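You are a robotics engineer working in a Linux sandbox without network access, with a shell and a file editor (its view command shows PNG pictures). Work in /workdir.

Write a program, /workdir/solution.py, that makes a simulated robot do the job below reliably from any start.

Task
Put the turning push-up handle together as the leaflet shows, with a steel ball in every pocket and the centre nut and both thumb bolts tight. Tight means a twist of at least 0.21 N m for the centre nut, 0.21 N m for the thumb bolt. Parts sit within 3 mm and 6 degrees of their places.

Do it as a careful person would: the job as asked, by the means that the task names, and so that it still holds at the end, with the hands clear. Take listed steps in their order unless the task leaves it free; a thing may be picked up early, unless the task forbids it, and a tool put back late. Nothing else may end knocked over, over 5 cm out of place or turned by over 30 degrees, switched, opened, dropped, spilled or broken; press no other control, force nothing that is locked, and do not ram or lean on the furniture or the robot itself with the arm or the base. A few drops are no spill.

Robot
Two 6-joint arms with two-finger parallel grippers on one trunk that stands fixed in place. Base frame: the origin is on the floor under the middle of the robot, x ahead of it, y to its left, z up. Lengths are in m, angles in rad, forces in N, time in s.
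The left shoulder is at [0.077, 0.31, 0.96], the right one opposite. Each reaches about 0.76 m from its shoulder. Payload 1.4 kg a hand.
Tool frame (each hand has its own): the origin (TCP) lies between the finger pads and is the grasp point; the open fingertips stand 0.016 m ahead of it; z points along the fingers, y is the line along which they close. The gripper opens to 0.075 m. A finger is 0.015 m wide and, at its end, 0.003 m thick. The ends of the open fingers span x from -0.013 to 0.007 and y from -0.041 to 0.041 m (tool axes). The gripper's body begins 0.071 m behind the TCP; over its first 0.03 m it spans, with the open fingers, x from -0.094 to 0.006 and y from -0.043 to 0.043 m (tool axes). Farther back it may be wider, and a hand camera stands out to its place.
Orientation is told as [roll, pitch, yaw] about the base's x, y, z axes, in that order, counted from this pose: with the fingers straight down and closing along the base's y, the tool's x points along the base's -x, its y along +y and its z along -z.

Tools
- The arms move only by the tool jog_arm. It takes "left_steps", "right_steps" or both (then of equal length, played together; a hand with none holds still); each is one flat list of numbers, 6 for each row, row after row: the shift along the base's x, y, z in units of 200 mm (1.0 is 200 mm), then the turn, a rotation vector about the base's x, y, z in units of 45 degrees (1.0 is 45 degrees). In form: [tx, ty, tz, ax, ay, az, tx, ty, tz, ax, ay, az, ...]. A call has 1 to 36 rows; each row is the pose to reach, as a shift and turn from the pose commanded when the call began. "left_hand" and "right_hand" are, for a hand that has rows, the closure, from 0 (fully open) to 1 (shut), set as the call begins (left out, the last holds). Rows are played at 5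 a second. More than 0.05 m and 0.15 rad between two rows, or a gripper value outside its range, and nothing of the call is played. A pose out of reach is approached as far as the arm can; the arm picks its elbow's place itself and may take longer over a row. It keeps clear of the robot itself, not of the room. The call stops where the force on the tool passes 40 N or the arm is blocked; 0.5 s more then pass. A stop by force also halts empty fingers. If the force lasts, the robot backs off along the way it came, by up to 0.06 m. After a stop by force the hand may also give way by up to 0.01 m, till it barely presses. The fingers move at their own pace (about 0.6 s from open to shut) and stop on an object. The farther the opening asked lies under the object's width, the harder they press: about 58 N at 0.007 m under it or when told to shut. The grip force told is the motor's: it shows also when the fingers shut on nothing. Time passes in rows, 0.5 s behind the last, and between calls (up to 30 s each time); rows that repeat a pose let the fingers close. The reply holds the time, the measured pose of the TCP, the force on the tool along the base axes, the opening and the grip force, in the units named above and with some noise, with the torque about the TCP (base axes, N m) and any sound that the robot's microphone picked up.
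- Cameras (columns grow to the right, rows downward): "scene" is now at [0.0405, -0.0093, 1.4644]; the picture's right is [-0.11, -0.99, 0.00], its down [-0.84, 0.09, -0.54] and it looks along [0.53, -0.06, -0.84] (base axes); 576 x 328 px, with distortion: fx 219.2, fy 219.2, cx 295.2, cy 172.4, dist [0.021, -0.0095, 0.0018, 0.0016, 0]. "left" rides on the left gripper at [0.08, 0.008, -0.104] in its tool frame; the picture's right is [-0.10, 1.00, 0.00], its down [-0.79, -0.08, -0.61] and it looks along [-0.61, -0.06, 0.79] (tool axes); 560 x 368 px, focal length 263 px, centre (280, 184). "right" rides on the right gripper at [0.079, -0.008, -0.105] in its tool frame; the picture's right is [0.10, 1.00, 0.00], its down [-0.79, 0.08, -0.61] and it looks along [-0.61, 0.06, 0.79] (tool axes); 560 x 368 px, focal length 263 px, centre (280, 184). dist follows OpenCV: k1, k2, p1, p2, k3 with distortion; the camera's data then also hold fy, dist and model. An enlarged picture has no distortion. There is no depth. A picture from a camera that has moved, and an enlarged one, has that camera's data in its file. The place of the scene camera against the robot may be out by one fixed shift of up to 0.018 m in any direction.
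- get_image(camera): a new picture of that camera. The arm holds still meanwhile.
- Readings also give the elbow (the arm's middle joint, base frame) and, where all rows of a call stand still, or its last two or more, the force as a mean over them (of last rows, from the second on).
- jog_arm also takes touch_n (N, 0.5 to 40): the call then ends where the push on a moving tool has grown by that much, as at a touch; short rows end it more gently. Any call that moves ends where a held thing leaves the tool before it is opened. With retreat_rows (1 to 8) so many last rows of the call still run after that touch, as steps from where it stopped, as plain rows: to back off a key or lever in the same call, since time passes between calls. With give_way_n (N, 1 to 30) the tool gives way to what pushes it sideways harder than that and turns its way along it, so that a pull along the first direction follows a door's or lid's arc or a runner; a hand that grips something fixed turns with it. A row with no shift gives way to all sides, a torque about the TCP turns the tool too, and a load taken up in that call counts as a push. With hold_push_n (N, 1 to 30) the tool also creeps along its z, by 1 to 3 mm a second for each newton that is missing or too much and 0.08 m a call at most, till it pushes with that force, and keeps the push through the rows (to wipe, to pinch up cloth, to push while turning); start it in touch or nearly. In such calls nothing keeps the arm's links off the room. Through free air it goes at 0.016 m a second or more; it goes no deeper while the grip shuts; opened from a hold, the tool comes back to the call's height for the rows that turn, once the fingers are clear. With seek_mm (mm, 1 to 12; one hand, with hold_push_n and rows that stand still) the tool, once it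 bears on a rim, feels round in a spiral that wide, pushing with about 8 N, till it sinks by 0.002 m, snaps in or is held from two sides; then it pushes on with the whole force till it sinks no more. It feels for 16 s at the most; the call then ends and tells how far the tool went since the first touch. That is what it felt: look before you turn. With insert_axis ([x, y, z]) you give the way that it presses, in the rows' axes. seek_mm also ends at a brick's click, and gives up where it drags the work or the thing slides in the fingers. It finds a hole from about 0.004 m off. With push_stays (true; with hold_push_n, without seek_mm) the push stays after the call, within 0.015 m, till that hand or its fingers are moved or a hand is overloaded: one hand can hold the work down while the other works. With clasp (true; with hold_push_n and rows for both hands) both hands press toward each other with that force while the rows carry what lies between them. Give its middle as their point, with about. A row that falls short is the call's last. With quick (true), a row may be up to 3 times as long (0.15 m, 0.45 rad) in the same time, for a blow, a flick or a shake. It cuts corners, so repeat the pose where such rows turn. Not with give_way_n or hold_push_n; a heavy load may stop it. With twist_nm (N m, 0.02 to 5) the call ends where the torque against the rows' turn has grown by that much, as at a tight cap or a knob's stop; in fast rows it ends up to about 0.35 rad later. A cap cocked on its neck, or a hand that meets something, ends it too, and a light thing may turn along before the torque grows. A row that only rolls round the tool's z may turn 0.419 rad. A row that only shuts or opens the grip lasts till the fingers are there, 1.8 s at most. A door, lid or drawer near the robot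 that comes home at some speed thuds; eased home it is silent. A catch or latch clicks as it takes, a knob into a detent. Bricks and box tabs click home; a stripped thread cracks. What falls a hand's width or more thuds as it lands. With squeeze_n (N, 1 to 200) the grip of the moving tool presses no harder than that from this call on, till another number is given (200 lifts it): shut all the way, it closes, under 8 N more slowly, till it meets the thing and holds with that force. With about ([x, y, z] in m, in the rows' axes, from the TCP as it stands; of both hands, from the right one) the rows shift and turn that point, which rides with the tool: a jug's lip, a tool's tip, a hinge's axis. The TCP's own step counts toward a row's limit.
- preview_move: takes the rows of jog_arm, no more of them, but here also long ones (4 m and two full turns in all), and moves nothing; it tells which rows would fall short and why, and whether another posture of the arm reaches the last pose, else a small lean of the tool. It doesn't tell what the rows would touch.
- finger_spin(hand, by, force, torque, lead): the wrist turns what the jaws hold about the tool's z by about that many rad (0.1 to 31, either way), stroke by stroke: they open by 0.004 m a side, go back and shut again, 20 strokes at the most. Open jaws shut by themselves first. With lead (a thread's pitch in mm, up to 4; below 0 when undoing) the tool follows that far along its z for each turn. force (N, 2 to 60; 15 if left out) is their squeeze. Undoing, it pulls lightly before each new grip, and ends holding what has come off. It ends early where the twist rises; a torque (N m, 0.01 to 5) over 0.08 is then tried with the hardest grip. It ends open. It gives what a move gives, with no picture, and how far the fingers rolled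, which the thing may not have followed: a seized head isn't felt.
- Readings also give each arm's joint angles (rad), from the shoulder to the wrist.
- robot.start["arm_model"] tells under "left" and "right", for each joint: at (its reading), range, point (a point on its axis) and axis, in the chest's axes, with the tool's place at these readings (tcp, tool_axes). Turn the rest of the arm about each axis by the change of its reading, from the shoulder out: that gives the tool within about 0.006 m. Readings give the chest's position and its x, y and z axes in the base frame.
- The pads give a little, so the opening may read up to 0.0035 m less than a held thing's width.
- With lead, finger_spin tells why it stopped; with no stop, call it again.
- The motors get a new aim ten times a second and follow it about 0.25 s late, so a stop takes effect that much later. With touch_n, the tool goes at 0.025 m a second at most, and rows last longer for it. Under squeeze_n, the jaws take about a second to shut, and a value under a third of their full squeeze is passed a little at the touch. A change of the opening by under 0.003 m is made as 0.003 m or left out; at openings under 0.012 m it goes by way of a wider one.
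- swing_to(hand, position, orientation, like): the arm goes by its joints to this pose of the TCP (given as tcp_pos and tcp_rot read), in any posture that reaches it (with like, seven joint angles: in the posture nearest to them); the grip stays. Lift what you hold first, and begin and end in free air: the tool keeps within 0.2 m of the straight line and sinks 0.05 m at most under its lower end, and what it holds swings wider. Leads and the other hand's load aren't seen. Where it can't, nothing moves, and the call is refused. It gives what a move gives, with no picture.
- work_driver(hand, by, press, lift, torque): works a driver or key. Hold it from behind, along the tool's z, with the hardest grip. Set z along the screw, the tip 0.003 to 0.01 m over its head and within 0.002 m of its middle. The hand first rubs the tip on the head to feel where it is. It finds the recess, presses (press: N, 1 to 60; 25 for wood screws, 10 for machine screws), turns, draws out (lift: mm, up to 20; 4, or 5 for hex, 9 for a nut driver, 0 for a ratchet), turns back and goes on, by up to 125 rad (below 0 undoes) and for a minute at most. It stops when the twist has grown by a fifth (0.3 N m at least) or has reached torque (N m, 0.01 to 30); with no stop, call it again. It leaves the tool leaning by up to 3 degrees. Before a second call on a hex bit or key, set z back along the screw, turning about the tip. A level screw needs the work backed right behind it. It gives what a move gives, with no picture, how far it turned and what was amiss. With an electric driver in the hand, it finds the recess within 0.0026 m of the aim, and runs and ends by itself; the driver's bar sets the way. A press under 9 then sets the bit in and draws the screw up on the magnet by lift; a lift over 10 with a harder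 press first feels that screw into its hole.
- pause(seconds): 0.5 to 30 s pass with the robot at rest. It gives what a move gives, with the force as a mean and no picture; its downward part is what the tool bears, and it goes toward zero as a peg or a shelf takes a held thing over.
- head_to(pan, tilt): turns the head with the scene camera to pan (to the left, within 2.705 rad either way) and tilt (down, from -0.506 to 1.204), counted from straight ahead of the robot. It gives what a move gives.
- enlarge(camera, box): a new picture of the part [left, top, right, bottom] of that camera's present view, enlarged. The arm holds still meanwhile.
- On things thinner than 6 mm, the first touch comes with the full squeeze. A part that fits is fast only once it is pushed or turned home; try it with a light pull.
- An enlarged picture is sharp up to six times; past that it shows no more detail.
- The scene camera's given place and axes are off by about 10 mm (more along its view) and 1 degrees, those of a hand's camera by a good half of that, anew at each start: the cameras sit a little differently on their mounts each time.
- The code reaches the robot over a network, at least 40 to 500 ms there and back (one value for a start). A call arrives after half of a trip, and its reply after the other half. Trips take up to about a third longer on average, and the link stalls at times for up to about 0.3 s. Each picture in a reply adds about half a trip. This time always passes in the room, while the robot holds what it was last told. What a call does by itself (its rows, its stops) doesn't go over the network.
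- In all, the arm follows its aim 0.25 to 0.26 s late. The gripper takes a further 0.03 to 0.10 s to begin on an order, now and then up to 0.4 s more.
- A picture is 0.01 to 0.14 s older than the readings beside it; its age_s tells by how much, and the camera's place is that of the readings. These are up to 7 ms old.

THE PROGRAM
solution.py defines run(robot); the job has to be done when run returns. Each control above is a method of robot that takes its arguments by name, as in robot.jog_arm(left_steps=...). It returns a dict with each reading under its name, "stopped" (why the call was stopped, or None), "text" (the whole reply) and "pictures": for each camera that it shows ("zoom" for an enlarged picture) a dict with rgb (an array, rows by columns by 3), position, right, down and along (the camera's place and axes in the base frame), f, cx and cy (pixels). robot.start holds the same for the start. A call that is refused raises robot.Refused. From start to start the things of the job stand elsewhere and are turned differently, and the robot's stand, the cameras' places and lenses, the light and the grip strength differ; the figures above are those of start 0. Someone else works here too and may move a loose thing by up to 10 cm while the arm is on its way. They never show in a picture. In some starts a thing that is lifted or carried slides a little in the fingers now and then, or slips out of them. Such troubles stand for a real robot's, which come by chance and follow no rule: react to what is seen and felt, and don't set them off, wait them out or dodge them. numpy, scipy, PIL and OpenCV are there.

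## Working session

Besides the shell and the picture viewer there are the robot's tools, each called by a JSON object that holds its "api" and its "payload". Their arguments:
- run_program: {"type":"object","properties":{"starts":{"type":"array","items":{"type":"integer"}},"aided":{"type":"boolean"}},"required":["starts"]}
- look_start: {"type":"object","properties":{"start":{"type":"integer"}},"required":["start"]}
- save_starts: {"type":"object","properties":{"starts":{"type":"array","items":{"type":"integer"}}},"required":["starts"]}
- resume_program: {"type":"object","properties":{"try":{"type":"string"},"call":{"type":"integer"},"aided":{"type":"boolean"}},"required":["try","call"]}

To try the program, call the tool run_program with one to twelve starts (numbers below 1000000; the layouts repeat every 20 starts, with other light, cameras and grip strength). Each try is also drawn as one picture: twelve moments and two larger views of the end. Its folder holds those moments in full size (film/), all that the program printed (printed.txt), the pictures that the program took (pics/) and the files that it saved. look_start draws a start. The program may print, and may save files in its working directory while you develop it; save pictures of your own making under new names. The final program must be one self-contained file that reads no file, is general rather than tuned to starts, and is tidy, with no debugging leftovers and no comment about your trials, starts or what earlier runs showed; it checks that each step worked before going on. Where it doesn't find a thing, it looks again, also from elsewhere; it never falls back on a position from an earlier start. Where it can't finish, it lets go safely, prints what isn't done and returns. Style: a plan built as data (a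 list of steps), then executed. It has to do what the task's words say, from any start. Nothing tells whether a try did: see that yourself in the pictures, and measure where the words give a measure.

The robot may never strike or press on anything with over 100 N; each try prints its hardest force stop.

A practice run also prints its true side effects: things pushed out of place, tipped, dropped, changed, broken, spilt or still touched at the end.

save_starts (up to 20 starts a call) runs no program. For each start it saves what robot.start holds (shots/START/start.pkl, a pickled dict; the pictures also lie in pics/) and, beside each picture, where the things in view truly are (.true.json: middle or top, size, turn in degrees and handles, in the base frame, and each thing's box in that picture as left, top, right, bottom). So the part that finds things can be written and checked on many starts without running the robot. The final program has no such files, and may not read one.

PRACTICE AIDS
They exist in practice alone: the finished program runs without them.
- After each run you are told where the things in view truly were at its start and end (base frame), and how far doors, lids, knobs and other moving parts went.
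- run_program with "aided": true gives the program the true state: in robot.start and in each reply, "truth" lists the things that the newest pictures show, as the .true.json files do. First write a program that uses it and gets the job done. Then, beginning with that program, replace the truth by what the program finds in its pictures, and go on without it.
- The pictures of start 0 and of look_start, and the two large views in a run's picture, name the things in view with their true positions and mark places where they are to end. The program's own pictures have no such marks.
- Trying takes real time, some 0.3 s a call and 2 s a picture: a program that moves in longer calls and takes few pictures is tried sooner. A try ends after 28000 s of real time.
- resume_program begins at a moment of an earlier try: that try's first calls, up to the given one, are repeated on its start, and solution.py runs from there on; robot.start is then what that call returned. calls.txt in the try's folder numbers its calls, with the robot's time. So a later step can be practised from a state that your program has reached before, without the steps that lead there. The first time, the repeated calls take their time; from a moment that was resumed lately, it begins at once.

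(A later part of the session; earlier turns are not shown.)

```bash
cd /workdir && for s in 208 200 209 218 301 304 306 313; do echo "== $s"; grep -E "errors|!" runs/060_start$s/log.txt | cut -c1-260 | head -12; done
```

```text
== 208
  errors [ -0.   -1.4   4.2  33.9  33.   -5.7   0.   -0.    1.3   1.6   4.1  -0.   11.7   2.4 -12.3   4.3   4.4   0.8] b [-1.3  0.2  0.3] m [-2.  -0.1  3. ]
  errors [ 10.4  -7.5   2.7  12.5 -24.3  17.5  -5.7   5.4  -0.5  -6.9   2.8   0.    6.2  -3.5  -6.3  -3.6  -6.4  -1.9] b [ 0.3 -0.2 -0.9] m [ 0.  -0.  -0.2]
   ! stopped in row 5 (left hand): the force on the tool passed its limit at 40 N (the readings are from after the stop); the commanded pose is now the measured one stops so far: 1, the hardest at 40 N | stopped in row 5 (left hand): the force on the tool pass
   ! None left hand out of reach, approached as far as the arm can: row 7 (row 7: the arm is stretched; short by 0.003 m and 0.0 rad) | stops so far: 1, the hardest at 40 N
   ! stopped in row 3 (left hand): the torque grew by the amount asked; the commanded pose is now the measured one stops so far: 1, the hardest at 40 N | stopped in row 3 (left hand): the torque grew by the amount asked; the commanded pose is now the measured 
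   ! stopped in row 7 (left hand): the torque grew by the amount asked; the commanded pose is now the measured one stops so far: 1, the hardest at 40 N | stopped in row 7 (left hand): the torque grew by the amount asked; the commanded pose is now the measured 
   ! stopped in row 6 (left hand): the torque grew by the amount asked; the commanded pose is now the measured one stops so far: 1, the hardest at 40 N | stopped in row 6 (left hand): the torque grew by the amount asked; the commanded pose is now the measured 
   ! stopped in row 4 (left hand): the torque grew by the amount asked; the commanded pose is now the measured one stops so far: 1, the hardest at 40 N | stopped in row 4 (left hand): the torque grew by the amount asked; the commanded pose is now the measured 
   ! stopped in row 7 (left hand): the torque grew by the amount asked; the commanded pose is now the measured one stops so far: 1, the hardest at 40 N | stopped in row 7 (left hand): the torque grew by the amount asked; the commanded pose is now the measured 
   ! stopped in row 6 (left hand): the torque grew by the amount asked; the commanded pose is now the measured one stops so far: 1, the hardest at 40 N | stopped in row 6 (left hand): the torque grew by the amount asked; the commanded pose is now the measured 
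   ! stopped in row 3 (left hand): the torque grew by the amount asked; the commanded pose is now the measured one stops so far: 1, the hardest at 40 N | stopped in row 3 (left hand): the torque grew by the amount asked; the commanded pose is now the measured 
== 200
  errors [ -0.   -0.4   2.1 -42.3 -31.3  16.9  -0.   -0.    2.9  -2.9  -0.5  -0.    3.1   4.8 -12.   -3.2  -2.9   0.8] b [ 0.4 -0.3 -1.2] m [ 0.1 -0.1 -0.2]
  errors [  4.5  10.3   0.5  40.7  19.9 -38.   20.  -11.3  -0.3  12.3 -11.3   0.   -3.9   0.7  -9.1   1.7 -14.3  -2.1] b [-1.7 -0.2  0. ] m [2.1 0.3 1.7]
   ! stopped in row 3 (right hand): the torque grew by the amount asked; the commanded pose is now the measured one stopped in row 3 (right hand): the torque grew by the amount asked; the commanded pose is now the measured one
   ! stopped in row 3 (right hand): the torque grew by the amount asked; the commanded pose is now the measured one stopped in row 3 (right hand): the torque grew by the amount asked; the commanded pose is now the measured one
   ! stopped in row 5 (right hand): the torque grew by the amount asked; the commanded pose is now the measured one stopped in row 5 (right hand): the torque grew by the amount asked; the commanded pose is now the measured one
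   ! stopped in row 3 (right hand): the torque grew by the amount asked; the commanded pose is now the measured one stopped in row 3 (right hand): the torque grew by the amount asked; the commanded pose is now the measured one
   ! stopped in row 2 (right hand): the torque grew by the amount asked; the commanded pose is now the measured one stopped in row 2 (right hand): the torque grew by the amount asked; the commanded pose is now the measured one
== 209
  errors [ -0.   -2.3   1.7 -55.5  11.1 -48.1   0.    0.    2.8  -4.4   0.9   0.    2.   -1.9  -2.3  -9.2  11.3   4.5] b [ 0.3  0.5 -1. ] m [ 0.  -0.2 -0. ]
  errors [ 15.1   3.8   8.   26.6 -17.2  -5.1  13.7   4.1   2.   10.7  -6.3   0.   -6.7   0.4   2.7  -0.8   2.3  -0.1] b [ 0.5 -1.8  0.2] m [0.  0.1 0.1]
   ! stopped in row 4 (right hand): the torque grew by the amount asked; the commanded pose is now the measured one stopped in row 4 (right hand): the torque grew by the amount asked; the commanded pose is now the measured one
   ! stopped in row 5 (right hand): the torque grew by the amount asked; the commanded pose is now the measured one stopped in row 5 (right hand): the torque grew by the amount asked; the commanded pose is now the measured one
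   ! stopped in row 6 (right hand): the torque grew by the amount asked; the commanded pose is now the measured one stopped in row 6 (right hand): the torque grew by the amount asked; the commanded pose is now the measured one
== 218
  errors [ -0.    0.    7.9 -70.1  19.4 -26.2   0.   -0.    6.    1.4   1.4  -0.    3.5   4.6  -6.6  -7.2   6.8   2.3] b [-0.5 -1.1 -0.1] m [ 0.1  0.1 -0.2]
  errors [-15.7   7.4   2.8  55.4  33.9  52.7  23.3   2.8   1.7  -6.9  -4.1  -0.   -4.4   3.1   6.7   0.2  -2.6  -1.6] b [ 0.4  0.1 -0.6] m [ 0.  -0.1  0.1]
   ! stopped in row 4 (left hand): the torque grew by the amount asked; the commanded pose is now the measured one stopped in row 4 (left hand): the torque grew by the amount asked; the commanded pose is now the measured one
   ! stopped in row 3 (left hand): the torque grew by the amount asked; the commanded pose is now the measured one stopped in row 3 (left hand): the torque grew by the amount asked; the commanded pose is now the measured one
   ! stopped in row 3 (left hand): the torque grew by the amount asked; the commanded pose is now the measured one stopped in row 3 (left hand): the torque grew by the amount asked; the commanded pose is now the measured one
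   ! stopped in row 3 (left hand): the torque grew by the amount asked; the commanded pose is now the measured one stopped in row 3 (left hand): the torque grew by the amount asked; the commanded pose is now the measured one
== 301
  errors [ -0.   -0.5  10.9 -29.4  -7.7  -1.4   0.    0.    2.6  11.5  -7.2   0.    2.7  -2.3  -1.2   6.2  -8.4  -2.6] b [-1.8 -0.2  0.1] m [ 0.1 -0.1 -0.1]
  errors [  0.1  -3.3  10.4 -45.    8.2 -23.5  -6.   -4.5   3.2 -10.1  -5.5   0.    2.5   1.5   4.7 -12.7  -0.9  -2.2] b [ 0.3 -0.4 -0.7] m [0.1 0.  0.3]
   ! stopped in row 3 (left hand): the torque grew by the amount asked; the commanded pose is now the measured one stopped in row 3 (left hand): the torque grew by the amount asked; the commanded pose is now the measured one
   ! stopped in row 3 (right hand): the torque grew by the amount asked; the commanded pose is now the measured one stopped in row 3 (right hand): the torque grew by the amount asked; the commanded pose is now the measured one
   ! stopped in row 3 (right hand): the torque grew by the amount asked; the commanded pose is now the measured one stopped in row 3 (right hand): the torque grew by the amount asked; the commanded pose is now the measured one
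== 304
  errors [ -0.    0.9  11.3   5.  -17.8  37.    0.    0.    2.8   8.4  -2.1   0.    6.8  -1.5  -1.4  16.8   0.8  -6.7] b [ 0.3 -1.4  0.2] m [-0.1 -0.  -0.1]
  errors [ -7.1  -2.    9.8 -14.4  56.    8.8  -4.1 -12.4   3.7 -12.5  -3.2  -0.    0.6  -0.2  -0.3 -12.9   2.4  -0.6] b [ 0.2  0.4 -0.9] m [-0.  -0.1  0.1]
   ! stopped in row 3 (left hand): the torque grew by the amount asked; the commanded pose is now the measured one stopped in row 3 (left hand): the torque grew by the amount asked; the commanded pose is now the measured one
   ! stopped in row 3 (left hand): the torque grew by the amount asked; the commanded pose is now the measured one stopped in row 3 (left hand): the torque grew by the amount asked; the commanded pose is now the measured one
   ! stopped in row 3 (left hand): the torque grew by the amount asked; the commanded pose is now the measured one stopped in row 3 (left hand): the torque grew by the amount asked; the commanded pose is now the measured one
   ! stopped in row 4 (left hand): the torque grew by the amount asked; the commanded pose is now the measured one stopped in row 4 (left hand): the torque grew by the amount asked; the commanded pose is now the measured one
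== 306
  errors [  0.    5.6  -1.2 -55.4 -20.6   3.4  -0.    0.    4.3  -9.1  -6.8   0.   -2.   -1.1   6.6   6.5  -5.9  -2.6] b [-0.3 -0.4 -0.7] m [0.1 0.  0.2]
  errors [ 5.3 -0.3  1.2  7.8 -8.9  9.8 15.5 -6.2  0.5  4.5  0.4  0.  -2.7  1.5 18.6  2.9 -5.5  2.5] b [0.3 1.8 0.3] m [ 0.2 -0.   0.1]
  errors [  0.    1.7   6.7 -56.6 -20.6   9.6  -0.    0.    5.  -10.3  -7.4   0.   -1.9  -0.9   7.1   6.9  -8.1  -1.1] b [-0.3 -0.3 -1. ] m [ 0.  -0.1 -0. ]
  errors [ 4.4 -0.2  0.7  7.8 -8.1  9.9 13.9 -6.   0.8  4.3  1.   0.  -2.6  1.5 18.9  3.2 -5.5  2.6] b [0.3 1.7 0. ] m [ 0.   0.1 -0.1]
   ! stopped in row 17 (right hand): the torque grew by the amount asked; the commanded pose is now the measured one stopped in row 17 (right hand): the torque grew by the amount asked; the commanded pose is now the measured one
   ! stopped in row 8 (right hand): the torque grew by the amount asked; the commanded pose is now the measured one stopped in row 8 (right hand): the torque grew by the amount asked; the commanded pose is now the measured one
   ! stopped in row 8 (right hand): the torque grew by the amount asked; the commanded pose is now the measured one stopped in row 8 (right hand): the torque grew by the amount asked; the commanded pose is now the measured one
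   ! stopped in row 3 (right hand): the torque grew by the amount asked; the commanded pose is now the measured one stopped in row 3 (right hand): the torque grew by the amount asked; the commanded pose is now the measured one
   ! stopped in row 5 (right hand): the torque grew by the amount asked; the commanded pose is now the measured one stopped in row 5 (right hand): the torque grew by the amount asked; the commanded pose is now the measured one
== 313
  errors [ -0.1   9.7   7.5  -5.3 -21.8 -19.4  -0.    0.    3.   13.9 -12.9  -0.   -9.8  -0.2   8.5  -4.   -5.4   1.7] b [1.2 1.4 0.1] m [-0.   0.1  0. ]
  errors [  4.1  -3.1   4.5 -11.6 -36.3  22.2  -2.5   3.    2.   -3.   -0.2   0.   -0.8   3.    1.6   6.5   8.1  -0.8] b [-0.6 -0.  -1. ] m [ 0.1 -0.   0.1]
  errors [ -0.1   3.5  11.2  -6.4 -21.3 -12.8   0.    0.    2.3  17.1 -12.5  -0.   -9.9  -0.    8.9  -3.2  -7.9   3.6] b [1.3 1.3 0.1] m [0.  0.1 0. ]
  errors [  4.8  -2.8   4.9 -10.7 -36.4  23.2  -3.1   3.3   1.7  -1.8  -1.1   0.   -0.7   3.1   1.7   6.3   7.9  -0.3] b [-0.6 -0.  -1. ] m [ 0.  -0.1  0. ]
   ! stopped in row 3 (left hand): the torque grew by the amount asked; the commanded pose is now the measured one stopped in row 3 (left hand): the torque grew by the amount asked; the commanded pose is now the measured one
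   ! stopped in row 3 (left hand): the torque grew by the amount asked; the commanded pose is now the measured one stopped in row 3 (left hand): the torque grew by the amount asked; the commanded pose is now the measured one
   ! stopped in row 4 (left hand): the torque grew by the amount asked; the commanded pose is now the measured one stopped in row 4 (left hand): the torque grew by the amount asked; the commanded pose is now the measured one
```

```bash
cd /workdir && cat dev/st.sh; bash dev/st.sh 060_start208 2 | cut -c1-220 | head -70
```

```text
#!/bin/bash
# st.sh RUN_startS step [pattern to drop]
awk -v s="$2" '/^STEP/{on=($2==s)} on' /workdir/runs/$1/log.txt | grep -Ev "${3:-^  (peck|load|part|loose)}" | cut -c1-170
STEP 2 bring far parts nearer @call 73 t=163
  nearer bar 1.1 1.1 0
  nearer bolt 0.3 0.3 0
  nearer bolt 2.2 inf 60
 take bolt [ 0.703 -0.012  0.749] left cost 3.68 [48, 48] [29. 43.] 0
   ! stopped in row 5 (left hand): the force on the tool passed its limit at 40 N (the readings are from after the stop); the commanded pose is now the measured one stops
bring far parts nearer: the left arm didn't get through a move (stopped in row 5 (left hand): the force on the tool passed its limit at 40 N (the readings are from after 
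  survey base [0.521 0.131 0.752] weak {'ball': 0.39} missing [] built 1
  nearer bar 1.4 1.4 0
  nearer bolt 0.3 0.3 0
  nearer bolt 3.0 inf 60
 take bolt [ 0.704 -0.025  0.749] left cost 4.5 [48, 48] [29. 43.] 0
   ! None left hand out of reach, approached as far as the arm can: row 7 (row 7: the arm is stretched; short by 0.003 m and 0.0 rad) | stops so far: 1, the hardest at 40
bring far parts nearer: the fingers missed the bolt
  survey base [0.521 0.131 0.752] weak {'ball': 0.37} missing [] built 1
  nearer bar 1.4 1.4 0
  nearer bolt 5.0 inf 60
 take bolt [ 0.704 -0.025  0.749] left cost 6.7 [53, 51] [29. 43.] 0
  nearer bolt 0.3 0.3 0
  TRUTH base[0,0,27]
```

```bash
cd /workdir && cat src/h_grasp.py && sed -n 1,140p src/l_steps.py
```

```text
# ---------------------------------------------------------------- choosing grasps

SPARE = 0.014       # by how much the fingers open wider than the thing they take


@dataclass(eq=False)
class Grasps:
    tools: np.ndarray       # the tool's poses in the part's frame
    width: np.ndarray
    opening: np.ndarray
    skew: np.ndarray        # by how much the closing fingers turn the lying part about the vertical

    def __add__(self, other):
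        return Grasps(*(np.concatenate(pair) for pair in zip(vars(self).values(), vars(other).values())))

    def taking(self, origin):
        """The tool's poses for a part that lies at `origin`."""
        tools, turns = origin @ self.tools, Rotation.from_rotvec(np.outer(self.skew, EZ)).as_matrix()
        return stack(turns @ tools[:, :3, :3], tools[:, :3, 3] + 0.012 * tools[:, :3, 2], 0.012 * EZ)


def pinch_point(depth):
    """The point between the pads that lies `depth` behind the fingertips."""
    return np.array([0.0005, 0, 0.016 - depth])


def pinches(kind, point, width, depth, yaws, pitches, leans=(0,), rolls=(0,), spare=SPARE, skew=0):
    """Grasps with a point of the part `depth` behind the fingertips. The angles, in degrees, are those of
    tool_turn and a roll about the part's x."""
    turns = [rx(roll * DEG) @ tool_turn(*np.multiply(angles, DEG))
             for roll, *angles in itertools.product(rolls, yaws, pitches, leans)]
    tools, spheres = stack(np.array(turns), point, pinch_point(depth)), hand_spheres(width + 0.003)
    P = np.einsum("nij,kj->nki", tools[:, :3, :3], spheres[:, :3]) + tools[:, None, :3, 3]
    tools = tools[(distance_to(kind.solids, P) - spheres[:, 3]).min(1) > -0.0005]
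    return Grasps(tools, *(np.full(len(tools), value) for value in (width, width + spare, skew * DEG)))


@functools.cache
def fitting_grasps(kind):
    """The grasps with which a part can be fitted into the handle."""
    round_about, pitches = range(0, 360, 15), range(-30, 41, 10)
    if kind is BALL:
        return pinches(kind, (0, 0, 0), 0.016, 0.0045, round_about, pitches, (-15, 0, 15))
    if kind is BUSH:
        return pinches(kind, (0, 0, 0.017), 0.02, 0.009, round_about, pitches)
    if kind is NUT:
        return pinches(kind, (0, 0, 0.011), 0.03, 0.006, range(0, 360, 60), pitches)
    if kind is UPRIGHT:
        return pinches(kind, (0, 0, 0.042), 0.022, 0.011, round_about, pitches)
    if kind is DISC:
        return (pinches(kind, (SOCKET_X, 0, 0.019), 0.032, 0.007, round_about, pitches)
                + pinches(kind, (-SOCKET_X, 0, 0.019), 0.032, 0.007, round_about, pitches))
    if kind is BAR:
        return pinches(kind, (0, 0, 0), 0.0325, 0.008, (0, 180), pitches, rolls=range(0, 360, 10))
    return pinches(kind, (0, 0, 0.085), 0.029, 0.007, range(0, 360, 10), (-55, -60, -65, -70))


@functools.cache
def moving_grasps(kind):
    """The grasps with which a part can be moved on the table."""
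    round_about, pitches = range(0, 360, 10), np.arange(-62.5, 63, 2.5)
    if kind is BOLT:
        steep, flat = ([side * (90 + slant) for slant in pitches if (abs(slant) < 30) == upright for side in (1, -1)]
                       for upright in (True, False))
        sets = [pinches(kind, (0, 0, 0.085), 0.029, 0.006, round_about, steep + flat),
                pinches(kind, (0, 0, 0.0832), 0.0157, -0.005, round_about, (0,), (90, -90))]
        sets += [pinches(kind, (0, 0, 0.0865), 0.029, 0.003, round_about, flat, skew=skew) for skew in (-15, 0, 15)]
        for depth, slants in ((0.004, steep[::4] + steep[1::4]), (0.001, flat)):
            sets.append(pinches(kind, (0, 0, 0.062), 0.006, depth, round_about, slants))
            sets += [pinches(kind, (0, 0, 0.048), 0.006, depth, round_about, slants, spare=0.026, skew=side * skew)
                     for skew in (20, 35, 45, 55) for side in (1, -1)]
    elif kind is BAR:
        sets = [pinches(kind, (x, 0, 0), width, 0.005, (0, 180), pitches, rolls=round_about, spare=0.011)
                for x, width in ((-0.034, 0.03), (-0.02, 0.032), (0, 0.0325), (0.02, 0.032), (0.034, 0.03))]
        sets += [pinches(kind, (x, 0, 0), 0.032, 0.007, (0, 180), pitches, rolls=round_about, spare=0.02, skew=skew)
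                 for x in (-0.025, 0, 0.025) for skew in (-20, 20)]
    else:
        point, width, depth, step = {BALL: ((0, 0, 0), 0.016, 0.004, 5), BUSH: ((0, 0, 0.017), 0.02, 0.007, 10),
                                     NUT: ((0, 0, 0.011), 0.03, 0.005, 30), UPRIGHT: ((0, 0, 0.042), 0.022, 0.008, 10),
                                     DISC: ((SOCKET_X, 0, 0.019), 0.032, 0.007, 10)}[kind]
        sets = [fitting_grasps(kind), pinches(kind, point, width, depth, range(0, 360, step), pitches, spare=0.01)]
    return sum(sets[1:], sets[0])


def alike(kind, T):
    """The poses in which a part is as good as at T."""
    if kind is BAR:
        return np.array([T @ pose(R) for R in (np.eye(3), rz(np.pi), rx(np.pi), ry(np.pi))])
    return np.array([T @ pose(rz(2 * np.pi * k / 36)) for k in range(36)])


def levelled(thing):
    """The pose of a lying thing, rolled a little so that some of its grasps close level."""
    if abs(thing.axis[2]) > 0.5:
        return thing.pose
    across = thing.pose[:3, 1]
    roll = np.arctan2(-across[2], np.cross(thing.axis, across)[2])
    return turned(thing.pose, wrap(roll, 10 * DEG) * thing.axis, thing.middle)


def retreat(tools):
    """The direction in which a hand comes to a grasp and leaves it."""
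    return unit(EZ - tools[..., :3, 2])


def strain(arm, tools):
    """A cost for postures near the arm's limits or far from upright; infinite beyond the limits."""
    q = arm.joints(tools)
    room = slack(q)
    slant = 0.5 * np.arccos(np.clip(-tools[..., 2, 2], -1, 1)) ** 2 + tools[..., 2, 1] ** 2
    return np.where(room > 0.04, 30 * np.maximum(0.3 - room, 0) ** 2 + 0.05 * q[..., 5] ** 2 + 3 * slant, np.inf)


def crowding(gaps, least=0.0):
    return np.where(gaps > least, np.maximum(1 - gaps / 0.006, 0) ** 2 + 0.3 * np.maximum(1 - gaps / 0.012, 0), np.inf)


@dataclass(eq=False)
class Way:
    """How an arm takes a thing from where it lies and brings it to a target."""
    cost: float
    arm: Arm
    thing: Thing
    tool: np.ndarray        # where the tool takes it
    grasp: np.ndarray       # the tool's pose in the thing's frame, once it is held
    width: float
    opening: float
    skew: float
    target: np.ndarray

    def fits(self, gap):
        """Whether fingers that have shut to this gap hold the thing."""
        return -min(0.005, 0.58 * self.width) < gap - self.width < 0.005 + 0.02 * abs(self.skew)


class Errand:
    """The ways to bring a thing to one of some target poses, coming from `rise` above; each target has its price."""

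    def __init__(self, room, thing, grasps, targets, rise, prices=0.0):
        self.room, self.thing, self.grasps = room, thing, grasps
        self.targets, self.rise, self.prices, self.known = targets, rise, prices, {}

    def placing(self, arm, k):
        """The least cost of putting the thing down with one of the grasps, and its target."""
        if (arm, k) not in self.known:
            tools = self.targets @ self.grasps.tools[k]
            cost = self.prices + np.maximum(strain(arm, tools), strain(arm, all_shifted(tools, self.rise * EZ)))
            for roll in (-0.16, 0.16) if self.thing.kind is BAR else ():    # its roll is known only once it is held
                cost += 1.5 * np.isinf(strain(arm, self.targets @ pose(rx(roll)) @ self.grasps.tools[k]))
            chosen = np.flatnonzero(np.isfinite(cost))
            gaps = [self.room.clearance(arm, all_shifted(tools[chosen], up * EZ), self.grasps.width[k] + 0.008,
                                        [self.thing]) for up in (0, self.rise / 2)] if len(chosen) else [[]]
            cost[chosen] += crowding(np.min(gaps, 0), -0.002)
            self.known[arm, k] = cost.min(), self.targets[cost.argmin()]
        return self.known[arm, k]

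    def picking(self, arm, tools):
        """What it costs to take the thing by each of the grasps, with the tool at these poses."""
        cost = np.maximum(strain(arm, tools), strain(arm, all_shifted(tools, 0.03 * retreat(tools))))
        cost += 2.0 * (self.grasps.skew != 0) + abs(self.grasps.skew)
        for T in self.room.mishaps:
            cost += 3.0 * np.exp(-(((tools - T)[:, :3] / (0.5, 0.5, 0.5, 0.03)) ** 2).sum((1, 2)))
        cost[(tools[:, 2, 2] > -0.3) | (abs(tools[:, 2, 1]) > 0.6)] = np.inf
        for opening in np.unique(self.grasps.opening):
            chosen = np.flatnonzero(np.isfinite(cost) & (self.grasps.opening == opening))
            T, ignore = tools[chosen], [] if self.grasps.skew[chosen].any() else [self.thing]
            if len(T):
                cost[chosen] += crowding(np.min([
                    self.room.clearance(arm, all_shifted(T, back * retreat(T)), opening, ignore, floor=TABLE_Z - 0.001)
                    for back in (0, 0.012, 0.03)], 0))
        return cost

    def best(self, arms, origin=None):
        """The cheapest way, from where the thing lies or from another pose; None if there is none."""
        grasps, way = self.grasps, None
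        tools = grasps.taking(levelled(Thing(self.thing.kind, self.thing.pose if origin is None else origin)))
        for arm in arms:
            costs = self.picking(arm, tools)
            for k in np.argsort(costs)[:120]:
                if costs[k] >= (way.cost if way else np.inf):
                    break
                cost, target = self.placing(arm, k)
                if costs[k] + cost < (way.cost if way else np.inf):
                    way = Way(costs[k] + cost, arm, self.thing, tools[k], grasps.tools[k], grasps.width[k],
                              grasps.opening[k], grasps.skew[k], target)
        return way


@dataclass(eq=False)
class Stance:
    """How an arm stands over a knob: it turns clockwise through the yaws, at one pitch."""
    cost: float
    arm: Arm
    pitch: float
    yaws: np.ndarray

    def tool(self, yaw, point, depth):
        return stack([tool_turn(yaw, self.pitch)], point, pinch_point(depth))[0]


def best_stance(room, arms, point, depth, gap, ignore, spans, across=None):
    """The cheapest stance over a point for a turn by one of the spans (degrees), or None.
    If there is a direction `across`, the fingers should close across it in the middle of the turn."""
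    best, yaws = None, np.arange(180, -180, -10) * DEG
    for arm, pitch in itertools.product(arms, np.array([0, 12, 20, 25, 30, 35, 40]) * DEG):
        tools = stack(np.array([tool_turn(yaw, pitch) for yaw in yaws]), point, pinch_point(depth))
        cost = np.maximum(strain(arm, tools), strain(arm, all_shifted(tools, 0.015 * EZ)))
        chosen = np.flatnonzero(np.isfinite(cost))
        if len(chosen):
            cost[chosen] += crowding(room.clearance(arm, tools[chosen], gap, ignore), -0.002)
        for span in spans:
            steps = span // 10
            total = np.max([np.roll(cost, -k) for k in range(steps + 1)], 0) + 0.5 * (span < max(spans))
            if across is not None:
                skew = abs(wrap(yaws - span / 2 * DEG - heading(across), np.pi)) / DEG
                total += np.clip((skew - 8) / 15, 0, 1.7) ** 2
            if total.min() < (best.cost if best else np.inf):
                best = Stance(total.min(), arm, pitch, yaws[total.argmin()] - np.linspace(0, span * DEG, span // 7 + 1))
    return best
# ---------------------------------------------------------------- the steps of the job

ORIGIN = np.zeros(3)


def calibrate_arms(bench):
    """Calibrates both arms on the base, then sets the head's camera by them."""
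    base = bench.handle["base"]
    seen = base.pose
    for k, arm in enumerate(sorted(bench.arms, key=lambda arm: norm(shoulder(arm.hand) - base.middle))):
        bench.park(arm)
        calibrate(bench.room, arm, base, fixed=k > 0)
    bench.head_error = base.pose @ inv(seen) @ bench.head_error
    measured = base.middle
    bench.survey()
    if norm((base.middle - measured)[:2]) > 0.004:
        bench.head_error = seen @ inv(shifted(base.pose, measured - base.middle)) @ bench.head_error
        raise Trouble("the base was moved meanwhile")


def bring_nearer(bench):
    """Moves any part that the growing handle would put out of reach."""
    room, grown = bench.room, cylinder(0.075, 0, 0.135, frame=bench.handle["base"].pose)

    def cost(thing):
        errand = Errand(room, thing, moving_grasps(thing.kind), None, 0)
        return min(errand.picking(arm, errand.grasps.taking(levelled(thing))).min() for arm in bench.arms)

    for thing in bench.loose(BAR) + bench.loose(BOLT):
        now = cost(thing)
        room.furniture.append(grown)
        places = bench.resting_places(thing, 60) if cost(thing) > max(now + 1, AWKWARD) else []
        note("  nearer", thing.kind.name, round(now, 1), round(cost(thing), 1), len(places))  # DEV
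        room.furniture.pop()
        way = places and bench.errand_to(places, thing).best(bench.arms)
        if way:
            bench.move(way)


def hover(bench, arm, place, height, part):
    """Brings the load over its place and measures both. `place` gives that place as the handle now stands."""
    bench.see_load(arm)
    for _ in range(3):
        tool = bench.tool_for(arm, place())
        bench.room.travel(arm, shifted(tool, height * EZ))
        bench.see_load(arm)
        bench.see_handle(arm, part)
        look_dev(bench, arm, part, place())  # DEV
        change = offset(tool, bench.tool_for(arm, place()))
        if arm.load.kind is BALL or norm(change[:3]) < 0.012 and norm(change[3:]) < 5 * DEG:
            return


def feel_in(bench, arm, place, depth, part):
    """Sets the load into a close fit, whose mouth it touches at `place`; it is in once it is seen `depth` below that.
    A picture leaves the distance along its line of sight in doubt; one taken in touch with the mouth settles that."""
    feeler = Feeler(arm, bench.tool_for(arm, place()), place()[:3, 3])
    for count, sunk in enumerate(feeler.pecks(70)):
        note("  peck", count, mm(feeler.landing()))  # DEV
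        if count % 7 and abs(sunk) < 0.0014:
            continue
        if sunk > 0.002 and depth > 0.003:
            feeler.push_on(0.006)
        bench.see_load(arm)
        bench.see_handle(arm, part)
        look_dev(bench, arm, part, place())  # DEV
        aside, height = norm((arm.held - place())[:2, 3]), (arm.held - place())[2, 3]
        if height < -depth and aside < 0.007:
            return
        if height < -depth or height > 0.006:
            break
        sight = unit(place()[:3, 3] - (arm.tool @ arm.mount)[:3, 3])
        mouth = shifted(place(), sight * height * sight[2] / (sight[2] ** 2 + 0.05))
        mouth[2, 3] = arm.held[2, 3]
        feeler.expect(bench.tool_for(arm, mouth), mouth[:3, 3])
    raise Trouble(f"the {arm.load.kind.name} doesn't go in")


def fit_ball(bench, name):
    def pocket():
        return bench.pocket(name[1])

    arm = bench.fetch(BALL, alike(BALL, pocket()), 0.03)
    hover(bench, arm, pocket, 0.025, bench.handle["base"])
    tool = arm.way.target @ arm.way.grasp
    arm.come_to(shifted(tool, 0.002 * EZ + (pocket() - tool @ arm.grip)[:3, 3]))
    bench.let_go(arm, pocket(), name, 0.009)


def count_balls(bench):
    """Looks into all pockets at once, and fills any that is empty."""
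    for _ in POCKETS:
        bench.survey()
        if not bench.empty_pockets():
            return
        fit_ball(bench, ("ball", bench.empty_pockets()[0]))
    raise Trouble("a pocket stays empty")


def fit_bush(bench, name):
    base = bench.handle["base"]

    def at(height):
        return shifted(base.pose, height * EZ)

    arm = bench.fetch(BUSH, alike(BUSH, at(PLATE_TOP)), 0.06)
    hover(bench, arm, lambda: at(STUD_TOP), 0.018, base)
    feel_in(bench, arm, lambda: at(STUD_STEP), 0.005, base)
    lower(arm, bench.tool_for(arm, at(PLATE_TOP + 0.002)))
    bench.let_go(arm, at(PLATE_TOP), name, back=EZ)


def lower(arm, T):
    """Lowers the load, which its fit guides, to the height that it has with the tool at T."""
    for _ in range(3):
        lacking = (arm.tool - T)[2, 3]
        if lacking < 0.0015:
            return
        arm.follow(spaced(arm.goal, shifted(arm.goal, -min(lacking, (arm.goal - T)[2, 3] + 0.012) * EZ), 0.002))


def foresight(bench, disc):
    """How hard the later steps would be with the disc at this pose."""
    room, total = bench.room, 0.0
    bar = Thing(BAR, shifted(disc, (BAR_SEAT - DISC_SEAT) * EZ))
    grasps = pinches(BAR, ORIGIN, 0.0325, 0.008, (0,), range(-30, 41, 10))
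    tools = (alike(BAR, bar.pose)[:2, None] @ grasps.tools).reshape(-1, 4, 4)
    arm = min(bench.arms, key=lambda arm: sum(norm(shoulder(arm.hand) - thing.middle) for thing in bench.loose(BAR)))
    total += min(4.0, (strain(arm, tools) + crowding(room.clearance(arm, tools, 0.04))).min())
    for side in (1, -1):
        hole = shifted(bar.pose, side * SOCKET_X * bar.axis)
        stance = best_stance(room, bench.arms, hole[:3, 3] + 0.02 * EZ, 0.0045, 0.04, (), (60,), bar.axis)
        total += min(stance.cost, 6.0) if stance else 8.0
    return total


def fit_disc(bench, name):
    if bench.empty_pockets():
        count_balls(bench)
    base = bench.handle["base"]
```

```bash
cd /workdir && sed -n 72,100p runs/060_start208/calls.txt | cut -c1-200; ls runs/060_start208/pics | sed -n 20,50p | tr '\n' ' '; sed -n 1,260p src/k_bench.py
```

```text
72 144.6 s enlarge
73 145.1 s enlarge
74 166.5 s jog_arm
75 174.2 s jog_arm
76 174.6 s enlarge
77 177.3 s jog_arm
78 177.7 s enlarge
79 180.8 s jog_arm
80 182.9 s jog_arm
81 185.0 s jog_arm
82 186.7 s jog_arm
83 188.0 s jog_arm
84 189.7 s jog_arm
85 191.9 s jog_arm
86 200.6 s jog_arm
87 201.8 s jog_arm
88 203.2 s head_to
89 203.5 s get_image
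90 204.1 s enlarge
91 204.6 s enlarge
92 205.2 s enlarge
93 205.7 s enlarge
94 206.3 s enlarge
95 206.8 s enlarge
96 207.4 s enlarge
97 207.9 s enlarge
98 208.5 s enlarge
99 209.0 s enlarge
100 209.6 s enlarge
011_zoom.png 012_zoom.json 012_zoom.png 013_zoom.json 013_zoom.png 014_zoom.json 014_zoom.png 015_zoom.json 015_zoom.png 017_zoom.json 017_zoom.png 018_zoom.json 018_zoom.png 019_zoom.json 019_zoom.png 024_zoom.json 024_zoom.png 027_zoom.json 027_zoom.png 029_zoom.json 029_zoom.png 032_zoom.json 032_zoom.png 034_zoom.json 034_zoom.png 037_zoom.json 037_zoom.png 039_zoom.json 039_zoom.png 042_zoom.json 042_zoom.png # ---------------------------------------------------------------- the bench: what is where, taking and putting down

STOCK = {BASE: 1, DISC: 1, TRAY: 1, BLOCK: 1, BAR: 1, REST: 1, NUT: 1, BOLT: 2, BUSH: 1, UPRIGHT: 2, BALL: 6}
SQUEEZE = {BALL: 15, BUSH: 30, DISC: 200, NUT: 25, UPRIGHT: 25, BAR: 40, BOLT: 25}
PARKED = {hand: pose(tool_turn(0.5 * side, 20 * DEG), (0.24, 0.43 * side, 1.05)) for hand, side in SIDE.items()}
AWKWARD = 3.5     # the cost of a way above which a thing is rather put down and taken anew
DISC_SEAT = 0.028
BAR_SEAT = DISC_SEAT + SOCKET_FLOOR + SHOULDER + BAR_HALF
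SEATS = {  # the part against which a fitted part is measured, and how far off its place it may seem
    BALL: ("base", 0.005), BUSH: ("base", 0.005), DISC: ("base", 0.007), NUT: ("disc", 0.005),
    UPRIGHT: ("disc", 0.005), BAR: ("disc", 0.004), BOLT: ("bar", 0.008)}
Knob = collections.namedtuple("Knob", "height depth lead turns")  # where and how deep it is gripped, and its thread
KNOBS = {NUT: Knob(0.011, 0.006, 0.00125, 6), BOLT: Knob(BOLT_LENGTH - 0.004, 0.0045, 0.001, 4)}


class Bench:
    """The arms, the loose things, and the handle as far as it is built."""

    def __init__(self, robot):
        self.robot, self.room, self.table = robot, Room(), None
        self.arms = [Arm(robot, hand) for hand in SIDE]
        self.head_error = None
        self.handle = {}        # the parts that are in place, by the names of their places
        self.unchecked = None   # the arm and place of the part that was last let go there, till it is seen to sit
        self.askew = []         # parts that were seen to sit on the handle, but not in their places
        self.turns = {}         # how far each knob has been turned since it was put in its place
        self.blanks = []        # things that were looked for or reached for in vain

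    def loose(self, kind):
        return [thing for thing in self.room.things if thing.kind is kind and thing not in self.handle.values()]

    def pocket(self, k):
        return pose(p=apply(self.handle["base"].pose, POCKETS[k] + (PLATE_TOP + BALL_RADIUS) * EZ))

    def empty_pockets(self):
        return [k for k in range(len(POCKETS)) if ("ball", k) not in self.handle]

    def is_parked(self, arm):
        return norm((arm.tool - PARKED[arm.hand])[:3, 3]) < 0.04

    def park(self, but=None):
        for arm in self.arms:
            if arm is not but and not self.is_parked(arm):
                self.room.travel(arm, PARKED[arm.hand])

    # ------------------------------------------------------------ looking with the head

    def survey(self):
        """Finds everything anew."""
        self.park()
        view = head_picture(self.robot)
        finder = Finder(view, self.blanks)
        if self.head_error is None:
            self.head_error = pose(p=-finder.height_error() * EZ)
        view.camera = self.head_error @ view.camera
        self.table = Table(finder)
        finder.keep_to(self.table)
        self.find_handle(finder)
        built = list(self.handle.values()) + self.askew
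        for part in built:
            finder.explain(part)
        counts = {kind: count - sum(part.kind is kind for part in built) for kind, count in STOCK.items()}
        self.room.things, self.room.furniture = built + finder.find_all(counts), self.table.solids()
        surveyed(self, finder)  # DEV

    def find_handle(self, finder):
        """Finds the handle by its topmost large part, and, while they show, which pockets hold a ball."""
        name, kind, rise = next(entry for entry in (("bar", BAR, BAR_SEAT - 0.016), ("disc", DISC, DISC_SEAT),
                                                    ("base", BASE, 0)) if entry[0] in self.handle or entry[1] is BASE)
        found = finder.candidates(kind, 3, rise)
        if not found or found[0][0] < SURE:
            raise Trouble(f"the handle's {name} isn't in view")
        self.move_handle(self.handle.setdefault(name, found[0][1]), found[0][1].pose)
        if kind is BASE and not self.askew:
            if self.unchecked and self.handle[self.unchecked[1]].kind is BALL:
                self.unchecked = None
            for k, pocket in enumerate(POCKETS):
                self.handle.pop(("ball", k), None)
                if finder.shows_ball(self.handle["base"], pocket):
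                    self.handle["ball", k] = Thing(BALL, self.pocket(k))

    def move_handle(self, part, seen):
        """Moves the whole handle so that one of its parts is where it was seen, but keeps it on the table."""
        turn = heading(seen[:3, 0]) - heading(part.pose[:3, 0])
        R = rz(wrap(turn, 2 * np.pi / part.kind.fold) if part.kind in (BASE, DISC, BAR) else 0.0)
        change = pose(R, seen[:3, 3] - R @ part.pose[:3, 3])
        afloat = self.handle["base"].pose[2, 3] - TABLE_Z
        change[2, 3] = np.clip(change[2, 3], -0.005 - afloat, 0.005 - afloat)
        for other in list(self.handle.values()) + self.askew:
            other.pose = change @ other.pose

    # ------------------------------------------------------------ looking with the hands

    def look_round(self, kind):
        """Looks down on the table with the hands' cameras for a thing that the head doesn't see."""
        for across, along in itertools.product((0.25, 0.65, -0.25, -0.65), (-0.45, 0.3)):
            point = apply(self.table.pose, self.table.half * (along, across, 0))
            arm = min(self.arms, key=lambda arm: norm(shoulder(arm.hand) - point))
            point -= max(norm((point - shoulder(arm.hand))[:2]) - 0.45, 0) * unit((point - shoulder(arm.hand)) * (1, 1, 0))
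            tools = self.room.vantages(arm, point, 0.17, 0.03)
            if not len(tools):
                continue
            self.park(arm)
            self.room.travel(arm, tools[np.argmin(unit(point - (tools @ arm.mount)[:, :3, 3])[:, 2])])
            finder = Finder(overhead([arm.view(point, 1.0)]), self.blanks)
            finder.keep_to(self.table)
            for thing in self.room.things:
                finder.explain(thing, 0.005)
            self.room.things += finder.find(kind, STOCK[kind] - sum(thing.kind is kind for thing in self.room.things))
            note("  look round", point, [x[:3] for x in finder.log[:4]])  # DEV
            if sum(thing.kind is kind for thing in self.room.things) == STOCK[kind]:
                return

    def see_loose(self, arm, thing, reach):
        """Measures a loose thing. Its offset is put down to the arm, so that its neighbours stay its neighbours."""
        view = arm.view(apply(thing.pose, skin(thing.kind)), reach + 0.003)
        prior, screens = resting(thing, 0.004, 0.002), self.room.screens(thing)
        found = search(view, thing, reach, prior, screens)
        if thing.kind in (BAR, BOLT):
            found = best_fit([view], thing.kind.shape, found.pose, prior, screens, 45, 0.87, reach)
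        note("  loose", thing.kind.name, round(found.quality, 2), found.count, mm(offset(thing.pose, found.pose)))  # DEV
        if found.quality < thing.kind.clear:
            self.blanks.append(Thing(thing.kind, thing.pose))
            raise Trouble(f"the {thing.kind.name} isn't where it was seen")
        miss = thing.middle - Thing(thing.kind, found.pose).middle
        thing.pose = shifted(found.pose, miss)
        arm.nudge(miss)

    def see_load(self, arm):
        """Measures how the thing sits in the fingers."""
        thing = Thing(arm.load.kind, arm.held)
        if not arm.way.fits(arm.gap):
            raise Trouble(f"the {thing.kind.name} isn't in the fingers")
        view = arm.view(apply(thing.pose, skin(thing.kind)), 0.006)
        view.screens.pop()
        thing.pose, tool = arm.held, arm.tool
        axes, roll = tool[:3, :3].T, {BOLT: 0.3, BAR: 0.15}.get(thing.kind, 0.01)
        prior = play_about(thing, apply(tool, pinch_point(0.007)), axes * [[0.003], [0.0015], [0.003]],
                           np.vstack([axes * [[0.03], [0.07], [0.03]], roll * thing.axis]))
        found = best_fit([view], thing.kind.shape, thing.pose, prior, tries=20 * (thing.kind in (BAR, BOLT)))
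        if found.quality < 0.8:
            found = max(found, search(view, thing, 0.008, prior, rise=1.0), key=lambda other: other.quality)
        if found.quality < 0.68 and thing.kind is not BALL:
            wider = best_fit([view], thing.kind.shape, thing.pose, prior / 9, (), 60, 0.75, 0.008)
            found = max(found, wider, key=lambda other: other.quality)
        note("  load", round(found.quality, 2), found.count, mm(offset(thing.pose, found.pose)), arm.gap)  # DEV
        if found.quality < thing.kind.clear:
            raise Trouble(f"the {thing.kind.name} can't be made out in the fingers")
        arm.grip = inv(arm.tool) @ found.pose

    def measure(self, arm, part, points=None, turn=0.02, reach=0.006, turns=(0.0,), rise=0.25):
        """Fits a part of the handle near where it should be."""
        points = apply(part.pose, skin(part.kind)) if points is None else points
        view, screens = arm.view(points, reach + 0.002), self.room.screens(part)
        found = search(view, part, reach, belief(0.003, (0.005, 0.005, turn)), screens, turns, rise)
        note("  part", part.kind.name, round(found.quality, 2), found.count, mm(offset(part.pose, found.pose)))  # DEV
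        return found

    def measure_knob(self, arm, knob, reach=0.006):
        """Fits the nut or a bolt's head, whose turn and height aren't well known."""
        points = apply(knob.pose, KNOBS[knob.kind].height * EZ) + 0.016 * np.r_[np.eye(3), -np.eye(3)]
        return self.measure(arm, knob, points, 0.5, reach, (0, 0.35, 0.7), 1.0)

    def see_handle(self, arm, part):
        """Measures where the handle is, by one of its parts."""
        found = self.measure_knob(arm, part) if part.kind in KNOBS else self.measure(arm, part)
        if found.quality < part.kind.clear + 0.25:
            wider = (self.measure_knob(arm, part, 0.016) if part.kind in KNOBS
                     else self.measure(arm, part, None, 0.05, 0.016, (0, -0.1, 0.1, -0.2, 0.2)))
            found = max(found, wider, key=lambda other: other.quality)
        if found.quality > part.kind.clear:
            self.move_handle(part, found.pose)
            return found
        raise Trouble(f"the handle's {part.kind.name} isn't where it was")

    def confirm(self):
        """Looks whether the part that was last let go sits in its place, from elsewhere too if it doesn't seem to."""
        arm, name = self.unchecked
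        part = self.handle[name]
        support, tolerance = SEATS[part.kind]
        for attempt in range(3):
            if attempt or self.is_parked(arm):
                self.look_aslant(arm, part.middle)
            self.see_handle(arm, self.handle[support])
            found = self.measure_knob(arm, part) if part.kind in KNOBS else self.measure(arm, part)
            miss = norm((found.pose - part.pose)[:3, 3])
            note("  CHECK", name, round(found.quality, 2), mm(miss))  # DEV
            if found.quality > part.kind.clear and miss < tolerance:
                self.unchecked = None
                return
        self.unchecked = None
        del self.handle[name]
        if found.quality > part.kind.clear + 0.15 and part.kind is not BALL:
            part.pose = found.pose
            self.askew.append(part)
        raise Trouble(f"the {part.kind.name} doesn't sit in its place")

    def look_aslant(self, arm, point):
        """Goes to where the hand's camera sees a point from some side."""
        tools = self.room.vantages(arm, point, 0.07)
        if len(tools):
            steep = -unit(point - (tools @ arm.mount)[:, :3, 3])[:, 2]
            self.park(arm)
            self.room.travel(arm, tools[np.argmin(abs(steep - 0.7) + self.room.chance.uniform(0, 0.2, len(tools)))])

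    # ------------------------------------------------------------ taking and putting down

    def fetch(self, kind, targets, rise, prices=0.0):
        """Takes a loose part in a way that can bring it to one of the targets; returns the arm that holds it."""
        if not self.loose(kind):
            self.look_round(kind)
        if not self.loose(kind):
            self.blanks.clear()
            raise Trouble(f"no {kind.name} was found")
        limit = AWKWARD
        for _ in range(5):
            errands = [Errand(self.room, thing, fitting_grasps(kind), targets, rise, prices) for thing in self.loose(kind)]
            way = min(filter(None, (errand.best(self.arms) for errand in errands)), default=None,
                      key=lambda way: way.cost + 0.3 * self.is_parked(way.arm))
            detour = None if way and way.cost < limit else self.detour(errands, way.cost if way else np.inf)
            if not way and not detour and kind in (BUSH, UPRIGHT):
                detour = self.detour([self.errand_to(self.resting_places(thing, 60), thing) for thing in self.loose(kind)
                                      if thing.axis[2] < 0.5], np.inf, fallen=True)
            if not way and not detour:
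                break
            if detour:
                limit = 2 * AWKWARD if self.move(detour) else limit
            elif self.take(way):
                return way.arm
        self.blanks += [Thing(kind, thing.pose) for thing in self.loose(kind)]
        raise Trouble(f"the {kind.name} can't be taken so as to fit it")

    def errand_to(self, places, thing, prices=0.0):
        """The errand of moving a thing to one of some places on the table."""
        turns = [alike(BAR, T) if thing.kind is BAR else T[None] for T in places]
        prices = np.repeat(np.broadcast_to(prices, len(places)), len(turns[0]))
        return Errand(self.room, thing, moving_grasps(thing.kind), np.concatenate(turns), 0.03, prices)

    def detour(self, errands, limit, fallen=False):
        """A way to put a thing down elsewhere on the table, or turned, from where its errand is easier than the limit."""
        for errand in errands:
            options = [(errand.best(self.arms, T), T) for T in self.resting_places(errand.thing, 90, fallen)]
            options = sorted(((onward.cost, T) for onward, T in options if onward and onward.cost < limit - 1),
                             key=lambda option: option[0])[:40]
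            if options:
                costs, places = zip(*options)
                way = self.errand_to(places, errand.thing, costs).best(self.arms)
                if way and way.cost < limit + 1.5:
                    return way
        return None

    def resting_places(self, thing, count, fallen=False):
        """Free poses on the table, within easy reach, in which a thing would rest."""
        spots = self.table.free_spots(0.03 + thing.kind.radius / 2)
        reach = np.min([np.linalg.norm((spots - shoulder(hand))[:, :2], axis=1) for hand in SIDE], 0)
        spots, poses, chance = spots[(reach > 0.2) & (reach < 0.52)], SIGNS[thing.kind][1][fallen][1], self.room.chance
        solids, places = self.room.solids([thing]), []
        for _ in range(40 * count):
            T = pose(rz(chance.uniform(0, 2 * np.pi))) @ poses[chance.integers(len(poses))]
            T = shifted(T, (chance.choice(spots) - Thing(thing.kind, T).middle) * (1, 1, 0))
```

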